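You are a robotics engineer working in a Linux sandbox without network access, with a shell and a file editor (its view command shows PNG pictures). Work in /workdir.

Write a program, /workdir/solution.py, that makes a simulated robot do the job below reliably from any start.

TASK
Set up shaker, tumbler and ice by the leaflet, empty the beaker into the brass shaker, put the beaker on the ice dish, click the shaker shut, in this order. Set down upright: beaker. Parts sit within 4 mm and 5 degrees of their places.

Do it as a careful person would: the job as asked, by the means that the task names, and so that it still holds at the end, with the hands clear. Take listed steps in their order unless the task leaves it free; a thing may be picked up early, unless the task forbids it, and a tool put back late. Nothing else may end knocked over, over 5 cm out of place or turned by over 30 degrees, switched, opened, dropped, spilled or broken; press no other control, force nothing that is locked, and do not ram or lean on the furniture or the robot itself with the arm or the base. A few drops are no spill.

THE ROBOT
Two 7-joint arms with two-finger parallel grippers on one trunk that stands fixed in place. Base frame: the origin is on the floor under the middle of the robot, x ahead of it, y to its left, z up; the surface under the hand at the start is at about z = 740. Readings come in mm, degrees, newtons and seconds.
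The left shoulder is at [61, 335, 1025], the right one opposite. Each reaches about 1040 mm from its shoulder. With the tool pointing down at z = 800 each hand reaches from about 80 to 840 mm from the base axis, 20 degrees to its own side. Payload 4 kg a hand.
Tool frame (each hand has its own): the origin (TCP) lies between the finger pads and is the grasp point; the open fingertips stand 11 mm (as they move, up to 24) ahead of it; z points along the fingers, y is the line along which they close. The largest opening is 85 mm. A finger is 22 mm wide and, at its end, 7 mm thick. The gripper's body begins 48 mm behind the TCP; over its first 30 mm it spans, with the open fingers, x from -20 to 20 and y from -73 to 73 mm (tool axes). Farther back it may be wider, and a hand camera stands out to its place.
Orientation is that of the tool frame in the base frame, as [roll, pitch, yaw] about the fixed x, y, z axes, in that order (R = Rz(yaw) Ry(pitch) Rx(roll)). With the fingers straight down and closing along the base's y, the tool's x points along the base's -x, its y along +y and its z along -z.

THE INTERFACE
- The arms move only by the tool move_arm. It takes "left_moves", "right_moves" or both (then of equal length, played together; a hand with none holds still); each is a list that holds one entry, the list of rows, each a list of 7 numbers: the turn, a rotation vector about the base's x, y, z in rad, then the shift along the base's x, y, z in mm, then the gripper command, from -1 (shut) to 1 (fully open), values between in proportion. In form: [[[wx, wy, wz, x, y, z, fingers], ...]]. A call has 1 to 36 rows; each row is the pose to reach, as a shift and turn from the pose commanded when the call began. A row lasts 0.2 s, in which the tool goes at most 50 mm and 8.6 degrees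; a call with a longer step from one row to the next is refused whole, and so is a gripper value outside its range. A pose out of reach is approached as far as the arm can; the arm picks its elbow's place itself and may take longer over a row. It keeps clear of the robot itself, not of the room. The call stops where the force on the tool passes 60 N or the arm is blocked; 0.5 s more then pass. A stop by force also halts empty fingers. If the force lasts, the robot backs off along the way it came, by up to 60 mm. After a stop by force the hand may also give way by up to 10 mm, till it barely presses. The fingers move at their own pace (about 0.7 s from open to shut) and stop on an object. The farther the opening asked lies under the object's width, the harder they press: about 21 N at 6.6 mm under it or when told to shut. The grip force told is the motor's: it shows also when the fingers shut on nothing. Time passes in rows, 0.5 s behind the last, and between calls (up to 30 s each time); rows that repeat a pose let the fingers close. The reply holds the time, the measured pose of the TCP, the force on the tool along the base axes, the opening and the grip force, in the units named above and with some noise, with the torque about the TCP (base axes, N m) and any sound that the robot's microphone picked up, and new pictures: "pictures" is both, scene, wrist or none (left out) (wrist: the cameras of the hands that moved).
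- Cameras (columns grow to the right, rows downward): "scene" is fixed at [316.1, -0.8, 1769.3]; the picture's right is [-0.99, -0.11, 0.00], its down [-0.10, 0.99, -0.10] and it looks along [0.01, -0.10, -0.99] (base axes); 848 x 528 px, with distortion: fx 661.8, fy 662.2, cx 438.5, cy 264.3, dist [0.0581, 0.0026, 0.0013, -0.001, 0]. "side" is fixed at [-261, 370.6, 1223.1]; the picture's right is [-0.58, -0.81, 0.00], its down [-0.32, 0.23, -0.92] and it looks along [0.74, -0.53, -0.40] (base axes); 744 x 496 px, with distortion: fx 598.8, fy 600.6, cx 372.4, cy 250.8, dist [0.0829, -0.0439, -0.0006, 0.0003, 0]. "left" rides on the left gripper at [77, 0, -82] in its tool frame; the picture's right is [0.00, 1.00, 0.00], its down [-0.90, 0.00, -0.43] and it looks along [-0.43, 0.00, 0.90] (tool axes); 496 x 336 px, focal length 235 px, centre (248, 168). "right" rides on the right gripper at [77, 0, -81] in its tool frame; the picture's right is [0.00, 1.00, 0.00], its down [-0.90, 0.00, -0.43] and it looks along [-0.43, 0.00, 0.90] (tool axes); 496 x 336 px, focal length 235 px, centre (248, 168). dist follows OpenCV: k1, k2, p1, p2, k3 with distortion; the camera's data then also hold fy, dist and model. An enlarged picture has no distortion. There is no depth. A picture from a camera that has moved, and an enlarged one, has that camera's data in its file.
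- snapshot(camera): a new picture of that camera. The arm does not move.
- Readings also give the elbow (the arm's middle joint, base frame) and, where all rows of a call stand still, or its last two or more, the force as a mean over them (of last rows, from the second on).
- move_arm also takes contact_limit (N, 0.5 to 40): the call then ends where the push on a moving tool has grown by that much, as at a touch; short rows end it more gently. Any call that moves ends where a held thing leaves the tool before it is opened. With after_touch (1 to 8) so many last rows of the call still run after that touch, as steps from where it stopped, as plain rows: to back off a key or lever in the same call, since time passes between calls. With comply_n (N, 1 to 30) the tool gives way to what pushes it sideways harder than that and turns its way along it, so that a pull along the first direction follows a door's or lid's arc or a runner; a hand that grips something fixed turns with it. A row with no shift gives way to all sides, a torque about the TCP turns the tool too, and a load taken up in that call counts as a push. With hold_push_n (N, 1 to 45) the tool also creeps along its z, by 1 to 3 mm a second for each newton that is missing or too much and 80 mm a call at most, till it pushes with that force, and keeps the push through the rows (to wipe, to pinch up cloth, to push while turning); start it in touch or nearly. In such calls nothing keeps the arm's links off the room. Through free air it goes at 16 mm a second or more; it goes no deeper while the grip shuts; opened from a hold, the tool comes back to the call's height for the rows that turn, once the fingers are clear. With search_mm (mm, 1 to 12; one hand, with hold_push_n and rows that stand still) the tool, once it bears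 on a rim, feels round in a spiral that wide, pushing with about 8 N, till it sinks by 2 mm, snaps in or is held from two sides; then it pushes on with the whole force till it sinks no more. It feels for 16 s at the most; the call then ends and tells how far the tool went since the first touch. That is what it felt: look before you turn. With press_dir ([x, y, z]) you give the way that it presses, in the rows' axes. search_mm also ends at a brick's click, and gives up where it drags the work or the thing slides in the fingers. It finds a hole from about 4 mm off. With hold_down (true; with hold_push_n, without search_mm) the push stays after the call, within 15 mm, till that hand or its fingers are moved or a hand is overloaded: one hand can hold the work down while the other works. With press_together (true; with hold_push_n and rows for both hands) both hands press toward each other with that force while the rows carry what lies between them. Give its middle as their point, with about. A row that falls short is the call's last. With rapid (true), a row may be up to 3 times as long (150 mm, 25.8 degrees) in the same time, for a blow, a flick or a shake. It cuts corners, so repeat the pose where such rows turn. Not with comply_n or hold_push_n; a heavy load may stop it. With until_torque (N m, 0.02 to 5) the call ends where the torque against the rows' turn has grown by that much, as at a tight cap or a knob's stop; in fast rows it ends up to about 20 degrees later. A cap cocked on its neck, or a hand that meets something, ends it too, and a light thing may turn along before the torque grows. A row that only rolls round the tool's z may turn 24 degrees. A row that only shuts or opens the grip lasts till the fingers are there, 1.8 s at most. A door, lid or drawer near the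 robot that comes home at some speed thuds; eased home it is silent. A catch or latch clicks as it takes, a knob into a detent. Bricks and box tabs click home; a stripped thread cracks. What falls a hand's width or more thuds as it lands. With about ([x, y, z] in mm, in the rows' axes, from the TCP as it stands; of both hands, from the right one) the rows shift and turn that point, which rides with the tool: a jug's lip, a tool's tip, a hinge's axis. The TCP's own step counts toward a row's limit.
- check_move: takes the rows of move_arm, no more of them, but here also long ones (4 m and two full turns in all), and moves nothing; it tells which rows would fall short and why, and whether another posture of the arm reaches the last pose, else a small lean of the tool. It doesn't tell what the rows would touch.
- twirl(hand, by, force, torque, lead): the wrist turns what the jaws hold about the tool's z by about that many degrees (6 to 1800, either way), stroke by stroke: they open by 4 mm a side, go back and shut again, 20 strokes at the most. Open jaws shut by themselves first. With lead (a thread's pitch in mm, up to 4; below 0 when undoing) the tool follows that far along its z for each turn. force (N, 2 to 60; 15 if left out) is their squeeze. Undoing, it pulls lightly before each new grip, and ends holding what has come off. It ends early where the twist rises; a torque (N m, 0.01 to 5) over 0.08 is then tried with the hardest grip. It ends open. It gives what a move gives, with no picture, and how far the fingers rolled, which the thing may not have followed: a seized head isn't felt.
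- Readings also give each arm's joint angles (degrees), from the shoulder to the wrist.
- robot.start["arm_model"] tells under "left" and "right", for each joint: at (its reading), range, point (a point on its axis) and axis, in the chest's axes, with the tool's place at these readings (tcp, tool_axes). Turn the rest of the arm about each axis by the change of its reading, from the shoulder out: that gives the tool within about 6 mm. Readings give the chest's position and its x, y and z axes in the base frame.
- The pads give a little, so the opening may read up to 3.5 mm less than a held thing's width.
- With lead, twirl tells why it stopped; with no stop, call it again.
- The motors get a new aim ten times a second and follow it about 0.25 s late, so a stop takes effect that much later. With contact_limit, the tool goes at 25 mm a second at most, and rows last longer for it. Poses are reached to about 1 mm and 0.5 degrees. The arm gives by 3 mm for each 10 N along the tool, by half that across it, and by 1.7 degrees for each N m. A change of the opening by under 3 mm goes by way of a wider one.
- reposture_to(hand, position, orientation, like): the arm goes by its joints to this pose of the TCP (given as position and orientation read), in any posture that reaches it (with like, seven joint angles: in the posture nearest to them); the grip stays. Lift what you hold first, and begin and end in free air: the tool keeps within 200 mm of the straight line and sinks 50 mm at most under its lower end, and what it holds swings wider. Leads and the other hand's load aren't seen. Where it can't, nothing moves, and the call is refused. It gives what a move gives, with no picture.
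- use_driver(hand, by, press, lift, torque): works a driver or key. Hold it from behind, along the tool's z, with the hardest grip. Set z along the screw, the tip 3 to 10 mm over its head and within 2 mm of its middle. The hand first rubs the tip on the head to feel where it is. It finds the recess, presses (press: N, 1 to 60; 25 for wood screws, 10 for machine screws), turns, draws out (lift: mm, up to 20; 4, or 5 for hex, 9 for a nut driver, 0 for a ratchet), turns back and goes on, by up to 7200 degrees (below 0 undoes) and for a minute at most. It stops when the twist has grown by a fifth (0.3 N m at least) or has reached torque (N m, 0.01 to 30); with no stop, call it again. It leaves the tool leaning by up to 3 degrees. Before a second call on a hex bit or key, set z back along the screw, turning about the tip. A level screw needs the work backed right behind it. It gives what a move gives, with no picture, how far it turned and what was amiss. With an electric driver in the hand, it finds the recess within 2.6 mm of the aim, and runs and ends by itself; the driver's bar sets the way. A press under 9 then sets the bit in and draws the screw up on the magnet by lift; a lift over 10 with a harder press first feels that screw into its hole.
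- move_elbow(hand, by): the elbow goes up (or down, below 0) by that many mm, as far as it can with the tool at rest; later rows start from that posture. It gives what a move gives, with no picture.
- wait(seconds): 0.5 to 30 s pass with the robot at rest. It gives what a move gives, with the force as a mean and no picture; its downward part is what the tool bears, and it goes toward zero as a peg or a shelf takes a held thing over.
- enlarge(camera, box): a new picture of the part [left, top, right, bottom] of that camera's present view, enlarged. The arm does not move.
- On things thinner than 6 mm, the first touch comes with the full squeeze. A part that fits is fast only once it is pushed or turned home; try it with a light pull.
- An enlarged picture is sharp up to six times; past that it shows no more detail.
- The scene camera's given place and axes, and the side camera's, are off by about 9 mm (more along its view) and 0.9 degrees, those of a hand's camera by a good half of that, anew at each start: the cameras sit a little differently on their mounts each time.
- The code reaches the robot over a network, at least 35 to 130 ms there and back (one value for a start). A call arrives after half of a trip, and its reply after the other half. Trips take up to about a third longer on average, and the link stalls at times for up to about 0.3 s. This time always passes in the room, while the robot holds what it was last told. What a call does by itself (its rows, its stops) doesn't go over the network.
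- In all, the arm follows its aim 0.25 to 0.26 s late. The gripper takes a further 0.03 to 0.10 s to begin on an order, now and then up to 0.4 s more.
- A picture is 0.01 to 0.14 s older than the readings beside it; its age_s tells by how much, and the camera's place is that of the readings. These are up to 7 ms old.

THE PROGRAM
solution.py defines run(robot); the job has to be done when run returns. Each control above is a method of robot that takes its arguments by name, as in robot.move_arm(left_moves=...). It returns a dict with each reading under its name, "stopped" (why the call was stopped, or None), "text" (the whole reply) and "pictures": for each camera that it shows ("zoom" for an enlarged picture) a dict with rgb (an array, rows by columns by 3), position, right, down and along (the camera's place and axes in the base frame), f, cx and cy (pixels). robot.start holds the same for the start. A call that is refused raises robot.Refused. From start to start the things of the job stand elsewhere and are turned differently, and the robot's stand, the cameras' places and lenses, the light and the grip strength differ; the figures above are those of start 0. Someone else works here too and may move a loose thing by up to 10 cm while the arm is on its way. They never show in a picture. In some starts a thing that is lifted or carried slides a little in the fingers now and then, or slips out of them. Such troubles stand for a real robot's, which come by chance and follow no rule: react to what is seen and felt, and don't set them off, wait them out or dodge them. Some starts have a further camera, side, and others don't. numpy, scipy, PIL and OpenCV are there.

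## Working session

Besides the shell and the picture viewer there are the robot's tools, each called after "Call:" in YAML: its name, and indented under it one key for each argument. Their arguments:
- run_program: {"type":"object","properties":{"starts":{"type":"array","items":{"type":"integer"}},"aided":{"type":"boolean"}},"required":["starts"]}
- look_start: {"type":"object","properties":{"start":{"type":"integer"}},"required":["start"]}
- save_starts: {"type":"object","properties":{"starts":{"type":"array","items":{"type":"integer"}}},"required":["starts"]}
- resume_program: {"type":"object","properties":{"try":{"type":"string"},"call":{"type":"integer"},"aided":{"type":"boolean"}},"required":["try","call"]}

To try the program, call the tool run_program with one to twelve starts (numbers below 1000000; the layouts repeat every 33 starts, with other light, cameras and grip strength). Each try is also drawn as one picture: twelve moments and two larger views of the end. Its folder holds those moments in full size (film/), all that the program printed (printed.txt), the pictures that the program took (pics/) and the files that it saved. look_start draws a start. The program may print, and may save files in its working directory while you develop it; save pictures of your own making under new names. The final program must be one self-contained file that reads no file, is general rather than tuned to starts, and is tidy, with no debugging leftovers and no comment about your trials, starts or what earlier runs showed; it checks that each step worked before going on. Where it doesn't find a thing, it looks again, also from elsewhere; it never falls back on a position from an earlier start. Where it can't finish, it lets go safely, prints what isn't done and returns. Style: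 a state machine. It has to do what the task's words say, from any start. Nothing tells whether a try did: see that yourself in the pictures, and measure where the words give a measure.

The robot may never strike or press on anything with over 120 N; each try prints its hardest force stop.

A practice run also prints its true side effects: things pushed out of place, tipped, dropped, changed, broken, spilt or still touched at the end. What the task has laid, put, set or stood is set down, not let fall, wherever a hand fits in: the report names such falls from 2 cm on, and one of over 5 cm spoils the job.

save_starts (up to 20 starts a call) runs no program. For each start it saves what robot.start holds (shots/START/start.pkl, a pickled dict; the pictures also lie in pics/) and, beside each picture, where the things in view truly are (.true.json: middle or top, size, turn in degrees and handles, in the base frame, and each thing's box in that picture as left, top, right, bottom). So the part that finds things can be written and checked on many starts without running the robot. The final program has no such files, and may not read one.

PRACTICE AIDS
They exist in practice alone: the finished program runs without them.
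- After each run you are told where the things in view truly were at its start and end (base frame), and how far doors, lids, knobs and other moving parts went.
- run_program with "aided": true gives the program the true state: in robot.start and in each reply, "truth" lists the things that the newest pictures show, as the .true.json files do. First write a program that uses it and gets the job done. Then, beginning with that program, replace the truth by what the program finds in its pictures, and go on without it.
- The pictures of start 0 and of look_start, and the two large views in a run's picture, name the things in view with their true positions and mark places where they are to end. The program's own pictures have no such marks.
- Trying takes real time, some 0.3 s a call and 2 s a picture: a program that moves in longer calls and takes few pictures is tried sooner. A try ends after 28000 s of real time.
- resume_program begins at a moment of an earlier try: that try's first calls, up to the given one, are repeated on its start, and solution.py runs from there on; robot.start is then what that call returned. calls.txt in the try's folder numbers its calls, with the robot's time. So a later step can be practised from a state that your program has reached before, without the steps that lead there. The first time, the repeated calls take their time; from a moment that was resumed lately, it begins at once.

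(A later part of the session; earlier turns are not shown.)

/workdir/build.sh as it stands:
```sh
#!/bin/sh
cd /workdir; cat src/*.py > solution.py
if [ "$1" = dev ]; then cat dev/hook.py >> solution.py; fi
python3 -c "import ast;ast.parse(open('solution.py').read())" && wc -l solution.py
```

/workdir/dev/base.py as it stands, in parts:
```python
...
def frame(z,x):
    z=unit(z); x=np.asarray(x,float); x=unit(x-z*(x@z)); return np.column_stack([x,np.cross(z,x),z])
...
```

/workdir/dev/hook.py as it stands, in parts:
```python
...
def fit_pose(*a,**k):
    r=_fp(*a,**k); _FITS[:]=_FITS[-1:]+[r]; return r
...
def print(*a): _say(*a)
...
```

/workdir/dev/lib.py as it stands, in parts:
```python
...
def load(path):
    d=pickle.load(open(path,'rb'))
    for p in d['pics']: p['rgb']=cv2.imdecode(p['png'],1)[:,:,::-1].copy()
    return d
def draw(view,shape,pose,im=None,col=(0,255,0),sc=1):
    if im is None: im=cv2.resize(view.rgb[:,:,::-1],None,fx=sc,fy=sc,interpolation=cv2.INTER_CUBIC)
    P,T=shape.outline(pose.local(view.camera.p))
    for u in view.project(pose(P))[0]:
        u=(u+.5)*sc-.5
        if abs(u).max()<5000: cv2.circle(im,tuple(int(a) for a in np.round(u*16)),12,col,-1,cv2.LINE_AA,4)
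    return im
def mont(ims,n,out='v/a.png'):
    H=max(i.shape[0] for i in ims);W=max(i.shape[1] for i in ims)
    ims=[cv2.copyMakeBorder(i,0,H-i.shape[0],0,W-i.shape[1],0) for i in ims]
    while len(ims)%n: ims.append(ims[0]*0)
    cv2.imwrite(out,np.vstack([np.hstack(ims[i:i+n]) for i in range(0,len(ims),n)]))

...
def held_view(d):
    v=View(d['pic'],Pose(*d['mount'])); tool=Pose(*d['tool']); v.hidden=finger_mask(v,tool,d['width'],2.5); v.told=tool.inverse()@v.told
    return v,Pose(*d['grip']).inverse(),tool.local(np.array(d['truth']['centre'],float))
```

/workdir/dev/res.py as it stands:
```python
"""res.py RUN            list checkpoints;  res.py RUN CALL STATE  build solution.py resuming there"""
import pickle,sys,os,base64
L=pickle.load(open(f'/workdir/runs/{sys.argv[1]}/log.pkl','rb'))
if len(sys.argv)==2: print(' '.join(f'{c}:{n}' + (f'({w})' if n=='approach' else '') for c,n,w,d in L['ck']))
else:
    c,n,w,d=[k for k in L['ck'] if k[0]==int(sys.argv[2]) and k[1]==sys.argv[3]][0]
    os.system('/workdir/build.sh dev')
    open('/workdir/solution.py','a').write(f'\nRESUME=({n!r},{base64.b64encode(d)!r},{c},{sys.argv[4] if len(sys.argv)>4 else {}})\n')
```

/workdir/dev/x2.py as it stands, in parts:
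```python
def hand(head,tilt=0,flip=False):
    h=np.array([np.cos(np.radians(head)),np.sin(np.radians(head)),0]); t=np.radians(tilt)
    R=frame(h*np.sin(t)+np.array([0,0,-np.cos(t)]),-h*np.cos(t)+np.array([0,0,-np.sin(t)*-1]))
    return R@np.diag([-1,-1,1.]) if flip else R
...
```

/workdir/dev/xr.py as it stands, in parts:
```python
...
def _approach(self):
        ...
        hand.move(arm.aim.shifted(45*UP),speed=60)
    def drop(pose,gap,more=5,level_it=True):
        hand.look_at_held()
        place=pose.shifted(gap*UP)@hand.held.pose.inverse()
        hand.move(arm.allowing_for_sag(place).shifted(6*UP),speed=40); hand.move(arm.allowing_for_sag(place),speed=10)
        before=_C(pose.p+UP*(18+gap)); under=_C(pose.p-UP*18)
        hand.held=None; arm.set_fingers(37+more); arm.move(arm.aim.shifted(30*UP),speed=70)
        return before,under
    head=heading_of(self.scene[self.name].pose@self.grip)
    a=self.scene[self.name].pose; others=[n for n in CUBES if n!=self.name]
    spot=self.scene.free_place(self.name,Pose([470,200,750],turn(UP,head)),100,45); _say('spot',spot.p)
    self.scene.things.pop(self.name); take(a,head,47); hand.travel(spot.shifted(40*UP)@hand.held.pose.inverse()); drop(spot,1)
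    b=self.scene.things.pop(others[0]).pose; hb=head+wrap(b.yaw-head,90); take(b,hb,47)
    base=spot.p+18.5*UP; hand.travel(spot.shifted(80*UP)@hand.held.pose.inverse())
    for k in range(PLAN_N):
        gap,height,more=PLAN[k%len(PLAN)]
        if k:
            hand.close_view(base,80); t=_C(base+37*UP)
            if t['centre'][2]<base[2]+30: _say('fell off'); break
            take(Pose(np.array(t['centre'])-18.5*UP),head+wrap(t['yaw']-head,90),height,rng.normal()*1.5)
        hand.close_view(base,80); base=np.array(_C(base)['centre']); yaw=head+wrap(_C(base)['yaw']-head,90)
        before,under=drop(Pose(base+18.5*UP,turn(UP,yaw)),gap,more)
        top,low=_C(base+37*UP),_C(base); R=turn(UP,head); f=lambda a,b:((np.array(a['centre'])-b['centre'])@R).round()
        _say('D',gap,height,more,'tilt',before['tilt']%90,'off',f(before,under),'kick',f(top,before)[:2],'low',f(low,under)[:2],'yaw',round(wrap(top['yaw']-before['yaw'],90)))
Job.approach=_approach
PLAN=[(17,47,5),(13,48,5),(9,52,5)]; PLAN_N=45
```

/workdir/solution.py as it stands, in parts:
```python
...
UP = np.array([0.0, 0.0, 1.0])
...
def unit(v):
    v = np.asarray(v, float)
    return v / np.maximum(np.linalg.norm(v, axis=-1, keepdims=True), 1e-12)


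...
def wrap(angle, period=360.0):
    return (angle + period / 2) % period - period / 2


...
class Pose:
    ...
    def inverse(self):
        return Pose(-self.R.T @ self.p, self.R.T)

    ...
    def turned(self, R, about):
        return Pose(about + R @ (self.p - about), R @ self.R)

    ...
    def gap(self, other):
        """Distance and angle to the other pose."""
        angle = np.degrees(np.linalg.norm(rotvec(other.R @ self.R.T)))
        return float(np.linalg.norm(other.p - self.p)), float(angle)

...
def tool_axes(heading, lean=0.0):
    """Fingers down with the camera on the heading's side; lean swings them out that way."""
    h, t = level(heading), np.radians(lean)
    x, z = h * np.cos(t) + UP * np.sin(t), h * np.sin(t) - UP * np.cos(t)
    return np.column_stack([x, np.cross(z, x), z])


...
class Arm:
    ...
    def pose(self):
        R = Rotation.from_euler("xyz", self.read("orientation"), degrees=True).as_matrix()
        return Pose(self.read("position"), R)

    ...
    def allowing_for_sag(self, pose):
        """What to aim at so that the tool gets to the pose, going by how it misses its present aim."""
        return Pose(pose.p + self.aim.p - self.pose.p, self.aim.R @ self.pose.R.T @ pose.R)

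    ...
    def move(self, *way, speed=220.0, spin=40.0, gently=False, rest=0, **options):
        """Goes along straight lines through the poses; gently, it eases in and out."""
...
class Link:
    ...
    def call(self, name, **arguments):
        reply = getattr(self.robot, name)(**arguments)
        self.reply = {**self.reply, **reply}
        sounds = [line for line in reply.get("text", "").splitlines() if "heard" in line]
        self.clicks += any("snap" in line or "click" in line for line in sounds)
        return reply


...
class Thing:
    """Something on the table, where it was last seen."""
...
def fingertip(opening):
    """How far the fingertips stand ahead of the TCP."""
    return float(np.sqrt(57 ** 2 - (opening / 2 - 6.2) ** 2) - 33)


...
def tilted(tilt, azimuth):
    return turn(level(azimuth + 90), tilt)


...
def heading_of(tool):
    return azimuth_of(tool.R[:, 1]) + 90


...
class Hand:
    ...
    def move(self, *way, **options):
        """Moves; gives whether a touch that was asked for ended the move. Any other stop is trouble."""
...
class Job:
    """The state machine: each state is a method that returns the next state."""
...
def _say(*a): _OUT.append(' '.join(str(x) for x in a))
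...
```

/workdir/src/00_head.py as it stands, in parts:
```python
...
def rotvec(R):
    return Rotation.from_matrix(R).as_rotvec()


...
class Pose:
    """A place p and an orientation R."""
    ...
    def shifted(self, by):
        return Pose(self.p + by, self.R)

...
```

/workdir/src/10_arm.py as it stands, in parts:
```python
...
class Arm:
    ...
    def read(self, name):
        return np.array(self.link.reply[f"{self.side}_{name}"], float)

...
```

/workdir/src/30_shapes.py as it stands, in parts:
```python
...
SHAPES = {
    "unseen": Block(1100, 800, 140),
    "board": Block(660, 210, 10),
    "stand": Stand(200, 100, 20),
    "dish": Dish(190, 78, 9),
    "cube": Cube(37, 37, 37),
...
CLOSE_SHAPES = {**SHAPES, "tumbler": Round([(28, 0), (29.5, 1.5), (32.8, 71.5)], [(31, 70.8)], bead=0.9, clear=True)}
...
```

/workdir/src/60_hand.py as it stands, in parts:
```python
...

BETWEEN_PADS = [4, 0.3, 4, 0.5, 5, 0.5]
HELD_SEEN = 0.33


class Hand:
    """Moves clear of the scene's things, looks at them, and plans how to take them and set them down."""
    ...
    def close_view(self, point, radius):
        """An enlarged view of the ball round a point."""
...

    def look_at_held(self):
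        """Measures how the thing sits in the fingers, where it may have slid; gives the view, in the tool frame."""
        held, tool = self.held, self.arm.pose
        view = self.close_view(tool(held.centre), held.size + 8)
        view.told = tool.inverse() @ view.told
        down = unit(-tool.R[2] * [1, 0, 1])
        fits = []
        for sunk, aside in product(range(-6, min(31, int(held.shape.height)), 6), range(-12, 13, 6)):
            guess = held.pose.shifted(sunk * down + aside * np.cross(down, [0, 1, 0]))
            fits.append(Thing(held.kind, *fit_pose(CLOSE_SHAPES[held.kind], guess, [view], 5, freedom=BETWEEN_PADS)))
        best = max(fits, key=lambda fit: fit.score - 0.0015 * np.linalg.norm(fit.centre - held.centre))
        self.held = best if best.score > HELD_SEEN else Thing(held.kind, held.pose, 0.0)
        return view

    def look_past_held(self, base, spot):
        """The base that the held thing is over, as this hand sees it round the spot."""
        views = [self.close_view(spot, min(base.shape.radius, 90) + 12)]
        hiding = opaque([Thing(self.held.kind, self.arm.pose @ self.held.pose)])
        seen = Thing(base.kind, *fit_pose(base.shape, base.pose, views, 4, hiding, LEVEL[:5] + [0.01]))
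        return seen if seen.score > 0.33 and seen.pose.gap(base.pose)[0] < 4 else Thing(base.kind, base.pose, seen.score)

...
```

```bash
cd /workdir && grep held runs/020_start59/log.txt | head -12 | cut -c1-130; cat > dev/t30.py <<'EOF'
exec(open('/workdir/dev/lib.py').read())
D=[d for d in pickle.load(open('data/held.pkl','rb')) if d['kind']=='cube' and d['state']=='carry']
ims=[]
for d in D[::4][:12]:
    v,prior,c=held_view(d); p,s=fit_pose(SHAPES['cube'],prior,[v],5,freedom=BETWEEN_PADS)
    print(d['run'],d['call'],'true tilt',d['truth']['tilt'],'fit tilt',np.degrees(rotvec(p.R@prior.R.T)),p(SHAPES['cube'].middle)-c,round(s,2))
    ims.append(draw(v,SHAPES['cube'],p,sc=1.5)[20:480,150:600])
mont(ims[:6],3)
EOF
python3 dev/t30.py
```

```text
  #207 held 0.78 w37.0 prior err[ 0.4  1.8 -0.8] t0/0 y-0 fit err[ 0.1  0.2 -0.7] t1/0 y-0
  #220 held 0.76 w37.0 prior err[ 0.5  2.5 -2.2] t0/1 y-0 fit err[ 0.1  0.3 -0.8] t2/1 y-0
  #232 held 0.75 w36.8 prior err[-0.3 -0.1  1.1] t0/0 y0 fit err[-0.5  0.6 -1. ] t1/0 y0
  #244 held 0.79 w36.6 prior err[ 0.3 -0.3 -1.3] t0/0 y0 fit err[ 0.1  0.9 -1.3] t1/0 y0
  #256 held 0.74 w37.0 prior err[-0.  -1.2 -1.2] t0/0 y0 fit err[ 0.1  0.7 -1.1] t2/0 y0
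  #268 held 0.76 w36.6 prior err[-0.4 -0.3 -2.2] t0/0 y-0 fit err[-0.6  0.7 -0.5] t1/0 y0
  #280 held 0.77 w36.7 prior err[-0.4  0.7 -0.5] t0/0 y0 fit err[-0.4  0.2 -0.6] t2/0 y0
  #292 held 0.75 w36.8 prior err[-0.3 -1.3  0.6] t0/0 y0 fit err[-0.3  0.2 -0.3] t1/0 y0
  #304 held 0.76 w36.6 prior err[ 0.1 -1.5 -1.9] t0/0 y0 fit err[-0.3  0.4 -0.6] t1/0 y-0
  #316 held 0.76 w36.7 prior err[ 0.5 -0.8  0. ] t0/0 y0 fit err[ 0.5  0.5 -0.3] t2/0 y0
  #328 held 0.76 w36.9 prior err[-0.1  1.2 -0.1] t0/0 y-0 fit err[-0.3  0.5 -0.6] t2/0 y-0
  #340 held 0.77 w36.9 prior err[ 0.3  1.6 -0.3] t0/0 y0 fit err[-0.1  0.2 -0.7] t2/0 y0
016_start12 170 true tilt 1 fit tilt [ 0.15 -0.45  0.2 ] [-1.07  0.08 -0.06] 0.65
016_start23 167 true tilt 90 fit tilt [ 0.04 -1.93  0.2 ] [-0.34  0.81  1.01] 0.69
016_start24 225 true tilt 1 fit tilt [ 0.19 -2.07 -0.11] [ 1.08 -0.59 -0.69] 0.72
016_start29 184 true tilt 0 fit tilt [-0.14 -0.29  0.09] [0.49 0.02 0.53] 0.69
016_start3 197 true tilt 0 fit tilt [-0.03 -0.55 -0.43] [-0.31 -1.03  0.89] 0.7
016_start5 184 true tilt 1 fit tilt [ 0.14  1.   -0.06] [-0.62  0.45  1.45] 0.75
018_start36 228 true tilt 0 fit tilt [ 0.03  2.1  -0.08] [-1.41 -0.2   0.4 ] 0.7
018_start41 447 true tilt 1 fit tilt [ 0.11 -2.03  0.17] [-0.06  0.78  1.51] 0.69
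018_start50 163 true tilt 2 fit tilt [-0.29  1.47  0.45] [0.36 1.12 1.83] 0.67
018_start55 187 true tilt 0 fit tilt [0.2  1.41 0.21] [-1.15  0.36  2.81] 0.7
018_start59 249 true tilt 1 fit tilt [ 0.14 -1.85 -0.08] [-0.86 -0.73  1.19] 0.76
018_start96 154 true tilt 1 fit tilt [-0.04 -1.46  0.26] [-0.25  1.04  0.89] 0.74
```

View /workdir/v/a.png

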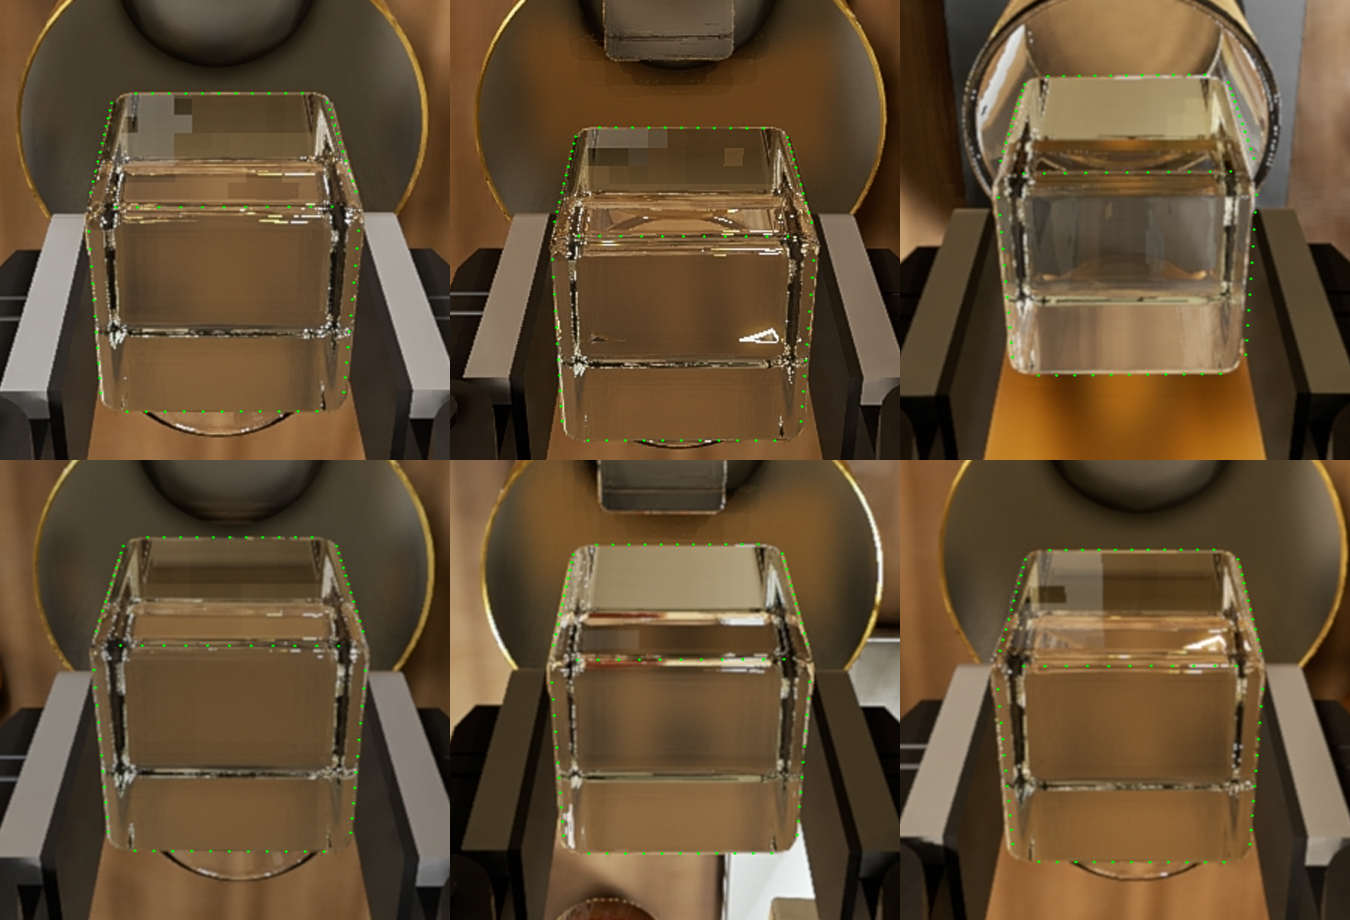

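```bash
cd /workdir && ls shots | wc -l; ls shots/3 shots/3/pics; python3 - <<'EOF'
import json,glob,numpy as np
for s in range(33):
    C={};dish=None
    for f in glob.glob(f'/workdir/shots/{s}/**/*.true.json',recursive=True):
        d=json.load(open(f)); d=d if isinstance(d,list) else d.get('things',d)
        for t in d:
            if t['name']=='big ice cube': C[tuple(t['centre'])]=t
            if t['name']=='ice dish': dish=t
    print(s,dish and (dish['centre'][2],dish['tilt']),[(c[2],t['tilt']) for c,t in C.items()])
EOF
```

```text
33
shots/3:
pics
start.pkl

shots/3/pics:
000_left.json
000_left.png
000_left.true.json
000_right.json
000_right.png
000_right.true.json
000_scene.json
000_scene.png
000_scene.true.json
000_side.json
000_side.png
000_side.true.json
0 (754.0, 0) [(772.0, 0), (772.0, 0), (772.0, 0)]
1 (754.0, 0) [(772.0, 0), (772.0, 0), (772.0, 0)]
2 (754.0, 0) [(772.0, 0), (772.0, 0), (772.0, 0)]
3 (754.0, 0) [(772.0, 0), (772.0, 0), (772.0, 0)]
4 (754.0, 0) [(772.0, 0), (772.0, 0), (772.0, 0)]
5 (754.0, 0) [(772.0, 0), (772.0, 0), (772.0, 0)]
6 (754.0, 0) [(768.0, 0), (768.0, 0), (772.0, 0)]
7 (754.0, 0) [(768.0, 0), (768.0, 0), (772.0, 0)]
8 (744.0, 0) [(768.0, 0), (768.0, 0), (768.0, 0)]
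9 (754.0, 0) [(772.0, 0), (772.0, 0), (772.0, 0)]
10 (754.0, 0) [(772.0, 0), (772.0, 0), (772.0, 0)]
11 (754.0, 0) [(772.0, 0), (772.0, 0), (772.0, 0)]
12 (754.0, 0) [(776.0, 14), (776.0, 13), (777.0, 0)]
13 (754.0, 0) [(772.0, 0), (772.0, 0), (772.0, 0)]
14 (754.0, 0) [(768.0, 0), (772.0, 0), (768.0, 0)]
15 (754.0, 0) [(772.0, 0), (772.0, 0), (772.0, 0)]
16 (754.0, 0) [(768.0, 0), (768.0, 0), (768.0, 0)]
17 (754.0, 0) [(776.0, 11), (768.0, 90), (768.0, 0)]
18 (754.0, 0) [(772.0, 0), (772.0, 0), (772.0, 0)]
19 (754.0, 0) [(772.0, 0), (772.0, 0), (772.0, 0)]
20 (754.0, 0) [(772.0, 0), (772.0, 0), (772.0, 0)]
21 (754.0, 0) [(772.0, 0), (772.0, 0), (772.0, 0)]
22 (754.0, 0) [(772.0, 0), (772.0, 0), (772.0, 0)]
23 (752.0, 9) [(768.0, 90), (768.0, 90), (768.0, 0)]
24 (754.0, 0) [(758.0, 0), (772.0, 0), (772.0, 0)]
25 (754.0, 0) [(772.0, 0), (772.0, 0), (772.0, 0)]
26 (754.0, 0) [(776.0, 13), (776.0, 13), (772.0, 0)]
27 (754.0, 0) [(772.0, 0), (772.0, 0), (772.0, 0)]
28 (754.0, 0) [(772.0, 0), (772.0, 0), (776.0, 12)]
29 (754.0, 0) [(768.0, 0), (768.0, 0), (772.0, 0)]
30 (754.0, 0) [(772.0, 0), (772.0, 0), (772.0, 0)]
31 (754.0, 0) [(772.0, 0), (772.0, 0), (772.0, 0)]
32 (754.0, 0) [(772.0, 0), (772.0, 0), (772.0, 0)]
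```

```bash
cd /workdir && cat > dev/t31.py <<'EOF'
exec(open('/workdir/dev/lib.py').read())
D=[d for d in pickle.load(open('data/held.pkl','rb')) if d['state']=='carry']
seen={};R={}
for d in D:
    key=(d['run'],d['kind'])
    if key in seen and (d['kind']!='cube' or d['call']-seen[key]<15): continue
    seen[key]=d['call']
    v,prior,c=held_view(d); sh=CLOSE_SHAPES[d['kind']]; tool=Pose(*d['tool'])
    def best(F): return max((fit_pose(sh,prior.shifted([a,0,b]),[v],5,freedom=F) for a in(-6,0,6) for b in (-6,0,6)),key=lambda f:f[1])
    p,s=best(BETWEEN_PADS); q,s2=best([4,.3,4,.3,.01,.3])
    t=d['truth']['tilt']; t=min(t%90,90-t%90)
    R.setdefault(d['kind'],[]).append((t,np.degrees(rotvec(p.R@prior.R.T))[1],s-s2,(p(sh.middle)-c)[0],(q(sh.middle)-c)[0]))
for k,a in R.items():
    a=np.array(sorted(a)); print(k,'x err free',a[:,3].mean().round(1),a[:,3].std().round(1),'fixed',a[:,4].mean().round(1),a[:,4].std().round(1)); print('   ',' '.join(f'{t:.0f}:{f:+.1f}({100*s:.0f})' for t,f,s,_,_ in a))
EOF
python3 dev/t31.py
```

```text
shaker x err free 1.8 6.9 fixed 1.8 6.7
    0:-2.0(-3) 0:-0.8(2) 0:-0.8(2) 0:-0.6(-3) 0:-0.5(1) 0:-0.3(0) 0:-0.1(0) 0:-0.0(-0) 0:+0.2(0) 0:+0.4(-0) 0:+0.6(3) 1:+0.5(1) 2:-1.5(2) 2:+0.8(6) 2:+1.4(7) 2:+1.8(8) 3:+3.4(0)
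tumbler x err free -1.2 2.1 fixed 0.1 1.3
    0:-6.0(-2) 0:-3.2(-2) 0:-2.2(-3) 0:-2.2(-3) 0:-2.1(-3) 0:-0.3(1) 1:-3.4(-0) 1:-1.9(8) 1:-1.4(9) 1:-1.3(2) 1:-1.1(5) 1:-1.0(-4) 1:-0.4(2) 2:-2.5(10) 2:-0.5(5) 2:+0.4(0)
cube x err free -0.4 0.9 fixed -0.8 1.5
    0:-3.3(0) 0:-2.2(6) 0:-2.0(3) 0:-2.0(1) 0:-2.0(4) 0:-1.9(1) 0:-1.9(7) 0:-1.7(4) 0:-1.7(3) 0:-1.7(6) 0:-1.5(2) 0:-1.3(4) 0:-1.1(1) 0:-1.0(1) 0:-1.0(2) 0:-0.9(3) 0:-0.9(-1) 0:-0.8(-2) 0:-0.6(2) 0:-0.4(1) 0:-0.2(-1) 0:-0.2(-1) 0:-0.1(-1) 0:-0.1(-0) 0:+0.4(0) 0:+0.9(-1) 0:+1.1(-0) 0:+1.2(2) 0:+1.3(5) 0:+1.4(2) 0:+1.8(-1) 0:+2.0(2) 1:-2.5(3) 1:-2.2(4) 1:-2.1(3) 1:-2.0(1) 1:-1.8(-0) 1:-0.8(-4) 1:+1.0(2) 1:+1.1(-0) 1:+2.1(2) 1:+2.3(2) 1:+2.8(4) 2:+0.3(1) 2:+1.1(-1) 3:-3.7(5) 3:+3.2(3)
beaker x err free -0.6 0.3 fixed -0.6 0.3
    0:-0.4(2) 0:-0.4(1) 0:-0.1(1) 0:+0.1(-0) 0:+0.2(-1) 0:+0.2(3) 0:+0.3(4) 0:+0.4(2) 0:+0.5(4) 0:+0.6(1) 1:-0.3(-0) 1:-0.3(-0) 1:-0.3(1) 1:+0.6(6) 1:+0.7(5)
strainer x err free -0.9 0.7 fixed -1.1 0.8
    0:-0.7(1) 0:-0.7(2) 0:-0.3(-1) 0:-0.2(0) 0:-0.1(0) 0:+0.0(-0) 0:+0.0(-0) 0:+0.3(0) 0:+0.3(1) 1:+0.2(1) 2:-1.9(4) 3:+2.6(6) 6:+6.2(7) 12:-12.9(13)
lid x err free -0.3 0.5 fixed -0.6 0.5
    0:-0.9(3) 0:-0.7(2) 0:-0.7(3) 0:-0.6(3) 0:-0.6(3) 0:-0.6(2) 0:-0.3(1) 0:-0.2(0) 1:-1.8(8) 1:-0.8(5) 1:-0.2(1) 1:-0.1(0) 2:-2.0(8) 2:-0.1(1)
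cap x err free -0.9 0.6 fixed -0.8 0.7
    0:-0.5(0) 0:-0.1(0) 0:+0.0(0) 0:+0.2(-0) 0:+0.2(1) 0:+0.3(0) 0:+0.4(1) 1:-0.1(0) 1:+1.1(5) 1:+1.6(11) 3:-1.9(16) 3:-1.5(1) 3:-1.4(11) 4:-2.3(10)
dish x err free 5.8 5.1 fixed 2.8 6.4
    0:-2.2(3) 0:-0.4(2) 3:-2.3(16)
```

```bash
cd /workdir && python3 - <<'EOF'
s=open('src/60_hand.py').read()
a=s.index('    def look_at_held(self):'); b=s.index('    def look_past_held')
s=s[:a]+'''    def fit_held(self, view, sway):
        """The held thing where the view shows it; it may have slid on the pads, and swayed by some degrees."""
        held, fits = self.held, []
        down = unit(-self.arm.pose.R[2] * [1, 0, 1])
        for sunk, aside in product(range(-6, min(31, int(held.shape.height)), 6), range(-12, 13, 6)):
            guess = held.pose.shifted(sunk * down + aside * np.cross(down, [0, 1, 0]))
            fit = fit_pose(CLOSE_SHAPES[held.kind], guess, [view], 5, freedom=[4, 0.3, 4, 0.01, sway, 0.01])
            fits.append(Thing(held.kind, *fit))
        return max(fits, key=lambda fit: fit.score - 0.0015 * np.linalg.norm(fit.centre - held.centre))

    def look_at_held(self):
        """Measures how the thing sits in the fingers; gives the view, whose camera is in the tool frame.

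        Reflections hide a small sway of the tumbler or a cube, so only a plain one is believed there.
        """
        held, tool = self.held, self.arm.pose
        view = self.close_view(tool(held.centre), held.size + 8)
        view.told = tool.inverse() @ view.told
        seen = self.fit_held(view, 5)
        if held.kind in ("tumbler", "cube"):
            steady = self.fit_held(view, 0.01)
            seen = seen if seen.pose.gap(held.pose)[1] > 4.5 and seen.score > steady.score + 0.04 else steady
        self.held = seen if seen.score > 0.33 else Thing(held.kind, held.pose, 0.0)
        return view

'''+s[b:]
s=s.replace('''BETWEEN_PADS = [4, 0.3, 4, 0.5, 5, 0.5]
HELD_SEEN = 0.33


''','')
open('src/60_hand.py','w').write(s)
s=open('dev/xr.py').read()
s=s.replace("place=pose.shifted(gap*UP)@hand.held.pose.inverse()","place=pose.shifted(gap*UP).turned(tilted(tilt,head),pose.p+(gap+18)*UP)@hand.held.pose.inverse()").replace("level_it=True","tilt=0").replace("gap,height,more=PLAN","gap,height,more,tilt=PLAN").replace("gap,more)\n","gap,more,tilt)\n").replace("_say('D',gap,height,more,","_say('D',gap,height,more,tilt,")
s=s.replace("PLAN=[(17,47,5),(13,48,5),(9,52,5)]; PLAN_N=45","PLAN=[(17,47,5,0),(13,48,5,0),(17,47,5,0),(13,48,5,0),(13,48,5,1),(13,48,5,-1)]; PLAN_N=48")
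open('dev/xr.py','w').write(s)
EOF
echo "BETWEEN_PADS=[4, 0.3, 4, 0.5, 5, 0.5]" >> dev/lib.py
python3 dev/res.py 018_start59 199 approach && cat dev/xr.py >> solution.py
```

```text
2108 solution.py
```

Call:
resume_program:
  try: "018_start59"
  call: 199
  aided: true

```text
start 59: the program ran to its end; ended at 852 s after 589 calls; force stops 0; side effects: none; picture: runs/021_start59/film.png
truly, at the start (base frame, mm): brass shaker middle [518.0, 187.0, 799.0], turned 82.0 degrees; low tumbler middle [493.0, -10.0, 782.0], turned -94.0 degrees; big ice cube middle [304.0, 320.0, 776.0], turned -3.0 degrees; big ice cube middle [304.0, 258.0, 776.0], turned 5.0 degrees; big ice cube middle [344.0, 222.0, 772.0], turned 10.0 degrees; beaker middle [459.0, 327.0, 806.0], turned 151.0 degrees; ice dish middle [332.0, 271.0, 754.0], turned -89.0 degrees; strainer insert middle [412.0, -309.0, 761.0], turned -112.0 degrees; domed shaker lid middle [230.0, -120.0, 775.0], turned -178.0 degrees; shaker cap middle [504.0, -134.0, 752.0], turned 12.0 degrees; slate stand middle [368.0, 30.0, 760.0], turned -90.0 degrees; shaker board middle [368.0, 30.0, 745.0], turned -90.0 degrees; leaflet middle [721.0, 40.0, 873.0], turned -81.0 degrees
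truly, at the end (base frame, mm): brass shaker middle [369.0, 78.0, 817.0], turned 78.0 degrees; low tumbler middle [368.0, -24.0, 794.0], turned -114.0 degrees; big ice cube middle [456.0, 202.0, 768.0], turned -2.0 degrees; big ice cube middle [305.0, 258.0, 776.0], turned 3.0 degrees; big ice cube middle [455.0, 197.0, 805.0], turned -2.0 degrees; beaker middle [459.0, 327.0, 806.0], turned 151.0 degrees; ice dish middle [332.0, 271.0, 754.0], turned -89.0 degrees; strainer insert middle [412.0, -310.0, 761.0], turned -112.0 degrees; domed shaker lid middle [230.0, -120.0, 775.0], turned -178.0 degrees; shaker cap middle [504.0, -134.0, 752.0], turned 12.0 degrees; slate stand middle [368.0, 30.0, 760.0], turned -90.0 degrees; shaker board middle [368.0, 30.0, 745.0], turned -90.0 degrees; leaflet middle [721.0, 40.0, 873.0], turned -81.0 degrees
 real 771 mem 110
```

```bash
cd /workdir && grep "^D" runs/021_start59/log.txt | sort -k2,2n -k5,5n | cut -c1-100; grep -v "^D" runs/021_start59/log.txt | grep -v held | head
```

```text
D 13 48 5 -1 tilt 1 off [ 0.  0. 52.] kick [7. 0.] low [0. 0.] yaw -3
D 13 48 5 -1 tilt 1 off [ 1.  0. 50.] kick [1. 0.] low [0. 0.] yaw 0
D 13 48 5 -1 tilt 1 off [ 1.  0. 51.] kick [ 8. -1.] low [0. 0.] yaw 0
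D 13 48 5 -1 tilt 1 off [ 1.  0. 51.] kick [1. 0.] low [ 0. -1.] yaw 0
D 13 48 5 -1 tilt 1 off [ 1.  1. 51.] kick [1. 1.] low [0. 0.] yaw 0
D 13 48 5 -1 tilt 1 off [-1.  1. 51.] kick [6. 0.] low [-1. -0.] yaw -1
D 13 48 5 -1 tilt 2 off [ 0.  0. 51.] kick [5. 0.] low [-1. -0.] yaw -1
D 13 48 5 -1 tilt 3 off [ 1.  1. 47.] kick [ 4. -2.] low [0. 0.] yaw 0
D 13 48 5 0 tilt 0 off [ 0.  0. 49.] kick [-4. -0.] low [1. 0.] yaw 0
D 13 48 5 0 tilt 0 off [ 0.  0. 51.] kick [0. 0.] low [0. 0.] yaw 0
D 13 48 5 0 tilt 0 off [ 0.  0. 52.] kick [0. 0.] low [0. 0.] yaw 0
D 13 48 5 0 tilt 0 off [ 1.  0. 51.] kick [0. 0.] low [0. 0.] yaw 0
D 13 48 5 0 tilt 0 off [ 1.  0. 53.] kick [0. 0.] low [0. 0.] yaw 0
D 13 48 5 0 tilt 0 off [ 1. -1. 51.] kick [0. 0.] low [0. 0.] yaw 0
D 13 48 5 0 tilt 0 off [ 2.  2. 49.] kick [0. 0.] low [-0.  1.] yaw 0
D 13 48 5 0 tilt 0 off [ 3.  1. 50.] kick [0. 0.] low [1. 0.] yaw 0
D 13 48 5 0 tilt 0 off [-1. -0. 51.] kick [0. 0.] low [0. 0.] yaw 0
D 13 48 5 0 tilt 0 off [-1. -0. 51.] kick [0. 0.] low [0. 0.] yaw 0
D 13 48 5 0 tilt 1 off [ 0.  0. 48.] kick [ 2. -1.] low [0. 0.] yaw 1
D 13 48 5 0 tilt 1 off [ 0.  0. 51.] kick [0. 0.] low [-0.  1.] yaw 0
D 13 48 5 0 tilt 1 off [ 0.  0. 51.] kick [1. 1.] low [0. 0.] yaw 1
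D 13 48 5 0 tilt 1 off [ 0.  0. 52.] kick [0. 0.] low [0. 0.] yaw 0
D 13 48 5 0 tilt 1 off [ 1.  0. 51.] kick [0. 0.] low [0. 0.] yaw 0
D 13 48 5 0 tilt 1 off [ 2.  0. 51.] kick [0. 0.] low [0. 0.] yaw 1
D 13 48 5 1 tilt 1 off [ 0. -1. 52.] kick [-6.  1.] low [0. 0.] yaw -5
D 13 48 5 1 tilt 1 off [ 1.  0. 51.] kick [-6.  1.] low [0. 0.] yaw 2
D 13 48 5 1 tilt 1 off [ 1.  1. 51.] kick [-1. -0.] low [0. 0.] yaw 0
D 13 48 5 1 tilt 1 off [ 1.  1. 51.] kick [-5.  1.] low [1. 0.] yaw 0
D 13 48 5 1 tilt 1 off [ 1.  1. 51.] kick [1. 0.] low [0. 0.] yaw 0
D 13 48 5 1 tilt 1 off [ 2.  1. 51.] kick [-5. -0.] low [0. 0.] yaw 0
D 13 48 5 1 tilt 1 off [ 2.  2. 51.] kick [-5.  1.] low [0. 0.] yaw 1
D 13 48 5 1 tilt 1 off [-1.  1. 52.] kick [0. 0.] low [-0.  1.] yaw 0
D 17 47 5 0 tilt 0 off [ 0.  0. 54.] kick [0. 0.] low [0. 0.] yaw -1
D 17 47 5 0 tilt 0 off [ 0.  0. 54.] kick [1. 1.] low [0. 0.] yaw 0
D 17 47 5 0 tilt 0 off [ 0. -1. 56.] kick [1. 0.] low [-1. -0.] yaw 0
D 17 47 5 0 tilt 0 off [ 0. -1. 56.] kick [1. 1.] low [0. 0.] yaw 0
D 17 47 5 0 tilt 0 off [ 1.  0. 56.] kick [0. 0.] low [0. 0.] yaw 0
D 17 47 5 0 tilt 0 off [ 1.  1. 55.] kick [1. 0.] low [ 0. -1.] yaw 0
D 17 47 5 0 tilt 0 off [ 1.  1. 57.] kick [ 0. -1.] low [0. 0.] yaw 0
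D 17 47 5 0 tilt 0 off [ 2.  1. 54.] kick [-0.  1.] low [0. 0.] yaw 0
D 17 47 5 0 tilt 0 off [ 2.  1. 56.] kick [0. 0.] low [0. 0.] yaw 1
D 17 47 5 0 tilt 0 off [-0.  1. 55.] kick [0. 0.] low [0. 0.] yaw 0
D 17 47 5 0 tilt 0 off [-0.  1. 55.] kick [1. 0.] low [0. 0.] yaw 0
D 17 47 5 0 tilt 1 off [ 0.  0. 55.] kick [1. 0.] low [0. 0.] yaw 0
D 17 47 5 0 tilt 1 off [ 1.  0. 56.] kick [0. 0.] low [0. 0.] yaw 0
D 17 47 5 0 tilt 1 off [ 1.  0. 57.] kick [ 0. -1.] low [0. 0.] yaw 0
D 17 47 5 0 tilt 1 off [ 1.  0. 57.] kick [ 1. -1.] low [0. 0.] yaw 0
D 17 47 5 0 tilt 1 off [ 2.  2. 54.] kick [0. 0.] low [0. 0.] yaw -1
spot [454. 202. 750.]
```

```bash
cd /workdir && cat > dev/xd.py <<'EOF'

def _cubes():
    sh=[t for t in _TRUTH if t['name']=='brass shaker'][0]
    C=sorted([t for t in _TRUTH if t['name']=='big ice cube' and np.hypot(*(np.array(t['centre'])-sh['centre'])[:2])<20 and t['centre'][2]<850],key=lambda t:t['centre'][2])
    return [(*(np.array(t['centre'])-[*sh['centre'][:2],0]).astype(int).tolist(),t['tilt']%90,round(wrap(t['yaw'],90))) for t in C]
def _check(self):
    hand, arm = self.hand, self.hand.arm
    head=heading_of(arm.aim); shaker=self.scene['shaker'].pose
    arm.opening=0
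    top=Pose(shaker.p+UP*(3.5+74+fingertip(0)),tool_axes(head))
    hand.move(top.shifted(60*UP)); self.link.call('snapshot',camera='scene'); hand.close_view(top.p,60); _say('D start',head,_cubes())
    hand.move(arm.allowing_for_sag(top).shifted(6*UP),speed=40)
    for push,d in ((1.5,(5,0)),(1.5,(-5,0)),(1.5,(0,5)),(1.5,(0,-5)),(4,(5,0)),(4,(-5,0)),(4,(0,-5)),(4,(0,5))):
        d=np.array([*d,0.])
        hand.move(arm.allowing_for_sag(top).shifted(-d/2+4*UP),speed=20)
        hand.move(arm.aim.shifted(-10*UP),speed=5,contact_limit=push); p0=arm.pose.p; f0=arm.force; c0=_cubes()
        arm.move(arm.aim.shifted(d),speed=4,hold_push_n=push); p1=arm.pose.p; f1=arm.force; c1=_cubes(); arm.aim=arm.pose
        hand.move(arm.aim.shifted(6*UP),speed=15)
        _say('D',push,d[:2],'touch',p0-top.p,f0,c0,'moved',p1-p0,f1,'->',_cubes())
    hand.move(arm.aim.shifted(80*UP),speed=60)
Job.check=_check
EOF
python3 dev/res.py 018_start59 236 check && cat dev/xd.py >> solution.py
```

```text
2108 solution.py
```

Call:
resume_program:
  try: "018_start59"
  call: 236
  aided: true

```text
start 59: the program ran to its end; ended at 383 s after 37 calls; force stops 0; side effects: none; picture: runs/022_start59/film.png
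truly, at the start (base frame, mm): brass shaker middle [518.0, 187.0, 799.0], turned 82.0 degrees; low tumbler middle [493.0, -10.0, 782.0], turned -94.0 degrees; big ice cube middle [304.0, 320.0, 776.0], turned -3.0 degrees; big ice cube middle [304.0, 258.0, 776.0], turned 5.0 degrees; big ice cube middle [344.0, 222.0, 772.0], turned 10.0 degrees; beaker middle [459.0, 327.0, 806.0], turned 151.0 degrees; ice dish middle [332.0, 271.0, 754.0], turned -89.0 degrees; strainer insert middle [412.0, -309.0, 761.0], turned -112.0 degrees; domed shaker lid middle [230.0, -120.0, 775.0], turned -178.0 degrees; shaker cap middle [504.0, -134.0, 752.0], turned 12.0 degrees; slate stand middle [368.0, 30.0, 760.0], turned -90.0 degrees; shaker board middle [368.0, 30.0, 745.0], turned -90.0 degrees; leaflet middle [721.0, 40.0, 873.0], turned -81.0 degrees
truly, at the end (base frame, mm): brass shaker middle [370.0, 78.0, 817.0], turned 78.0 degrees; low tumbler middle [368.0, -24.0, 794.0], turned -114.0 degrees; big ice cube middle [369.0, 77.0, 780.0], turned 0.0 degrees; big ice cube middle [304.0, 258.0, 776.0], turned 4.0 degrees; big ice cube middle [368.0, 85.0, 817.0], turned -1.0 degrees; beaker middle [459.0, 327.0, 806.0], turned 151.0 degrees; ice dish middle [332.0, 271.0, 754.0], turned -89.0 degrees; strainer insert middle [412.0, -310.0, 761.0], turned -112.0 degrees; domed shaker lid middle [230.0, -120.0, 775.0], turned -178.0 degrees; shaker cap middle [504.0, -134.0, 752.0], turned 12.0 degrees; slate stand middle [368.0, 30.0, 760.0], turned -90.0 degrees; shaker board middle [368.0, 30.0, 745.0], turned -90.0 degrees; leaflet middle [721.0, 40.0, 873.0], turned -81.0 degrees
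 real 80 mem 86
```

```bash
cd /workdir && cut -c1-250 runs/022_start59/log.txt
```

```text
D start 89.91927640383405 [(-1, 0, 780, 0, 0), (-1, 8, 817, 0, -1)]
D 1.5 [5. 0.] touch [-1.8  0.5  0.7] [-0.4 -0.5  1.1] [(-1, 0, 780, 0, 0), (-1, 8, 817, 0, -1)] moved [4.5 0.7 0.1] [-0.2  0.   0.6] -> [(3, 0, 780, 0, 0), (3, 8, 817, 0, -1)]
D 1.5 [-5.  0.] touch [2.7 0.8 0.7] [-0.3 -0.7  0. ] [(3, 0, 780, 0, 0), (3, 8, 817, 0, -1)] moved [-5.1 -0.6  0.1] [0.6 0.3 3.2] -> [(-2, 1, 780, 0, 0), (-2, 9, 817, 0, -1)]
D 1.5 [0. 5.] touch [-0.  -0.6  0.7] [0.3 0.1 0.2] [(-2, 1, 780, 0, 0), (-2, 9, 817, 0, -1)] moved [0.1 5.1 0.1] [0.  0.5 0.6] -> [(0, 2, 780, 0, 0), (-1, 10, 817, 0, -1)]
D 1.5 [ 0. -5.] touch [-0.6  1.4  0.5] [ 0.2 -0.4  0.1] [(0, 2, 780, 0, 0), (-1, 10, 817, 0, -1)] moved [-0.3 -5.4  0. ] [-0.3  0.4  2.9] -> [(-1, -3, 780, 0, 0), (-1, 5, 817, 0, -1)]
D 4 [5. 0.] touch [-2.5 -1.1  0.9] [-0.1 -0.7  1.3] [(-1, -4, 780, 0, 0), (-1, 4, 817, 0, -1)] moved [ 5.1  0.1 -0.2] [-1.   0.1  4.9] -> [(4, -2, 780, 0, 0), (4, 6, 817, 0, -1)]
D 4 [-5.  0.] touch [ 2.7 -1.1  0.8] [0.1 0.  0.7] [(4, -2, 780, 0, 0), (3, 6, 817, 0, -1)] moved [-5.5 -0.3 -0.2] [-0.4  0.   4.1] -> [(-2, -2, 780, 0, 0), (-2, 6, 817, 0, -1)]
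D 4 [ 0. -5.] touch [-0.9  2.5  0.6] [-0.3  0.   0.7] [(-1, -2, 780, 0, 0), (-2, 6, 817, 0, -1)] moved [ 1.1 -5.   0.1] [-0.4  0.7  4.3] -> [(-1, -6, 780, 0, 0), (-1, 2, 817, 0, -1)]
D 4 [0. 5.] touch [-0.3 -2.2  0.8] [0.9 0.2 0.8] [(0, -6, 780, 0, 0), (0, 2, 817, 0, -1)] moved [-0.5  4.4  0. ] [0.  0.1 6.3] -> [(-1, -1, 780, 0, 0), (-2, 7, 817, 0, -1)]
```

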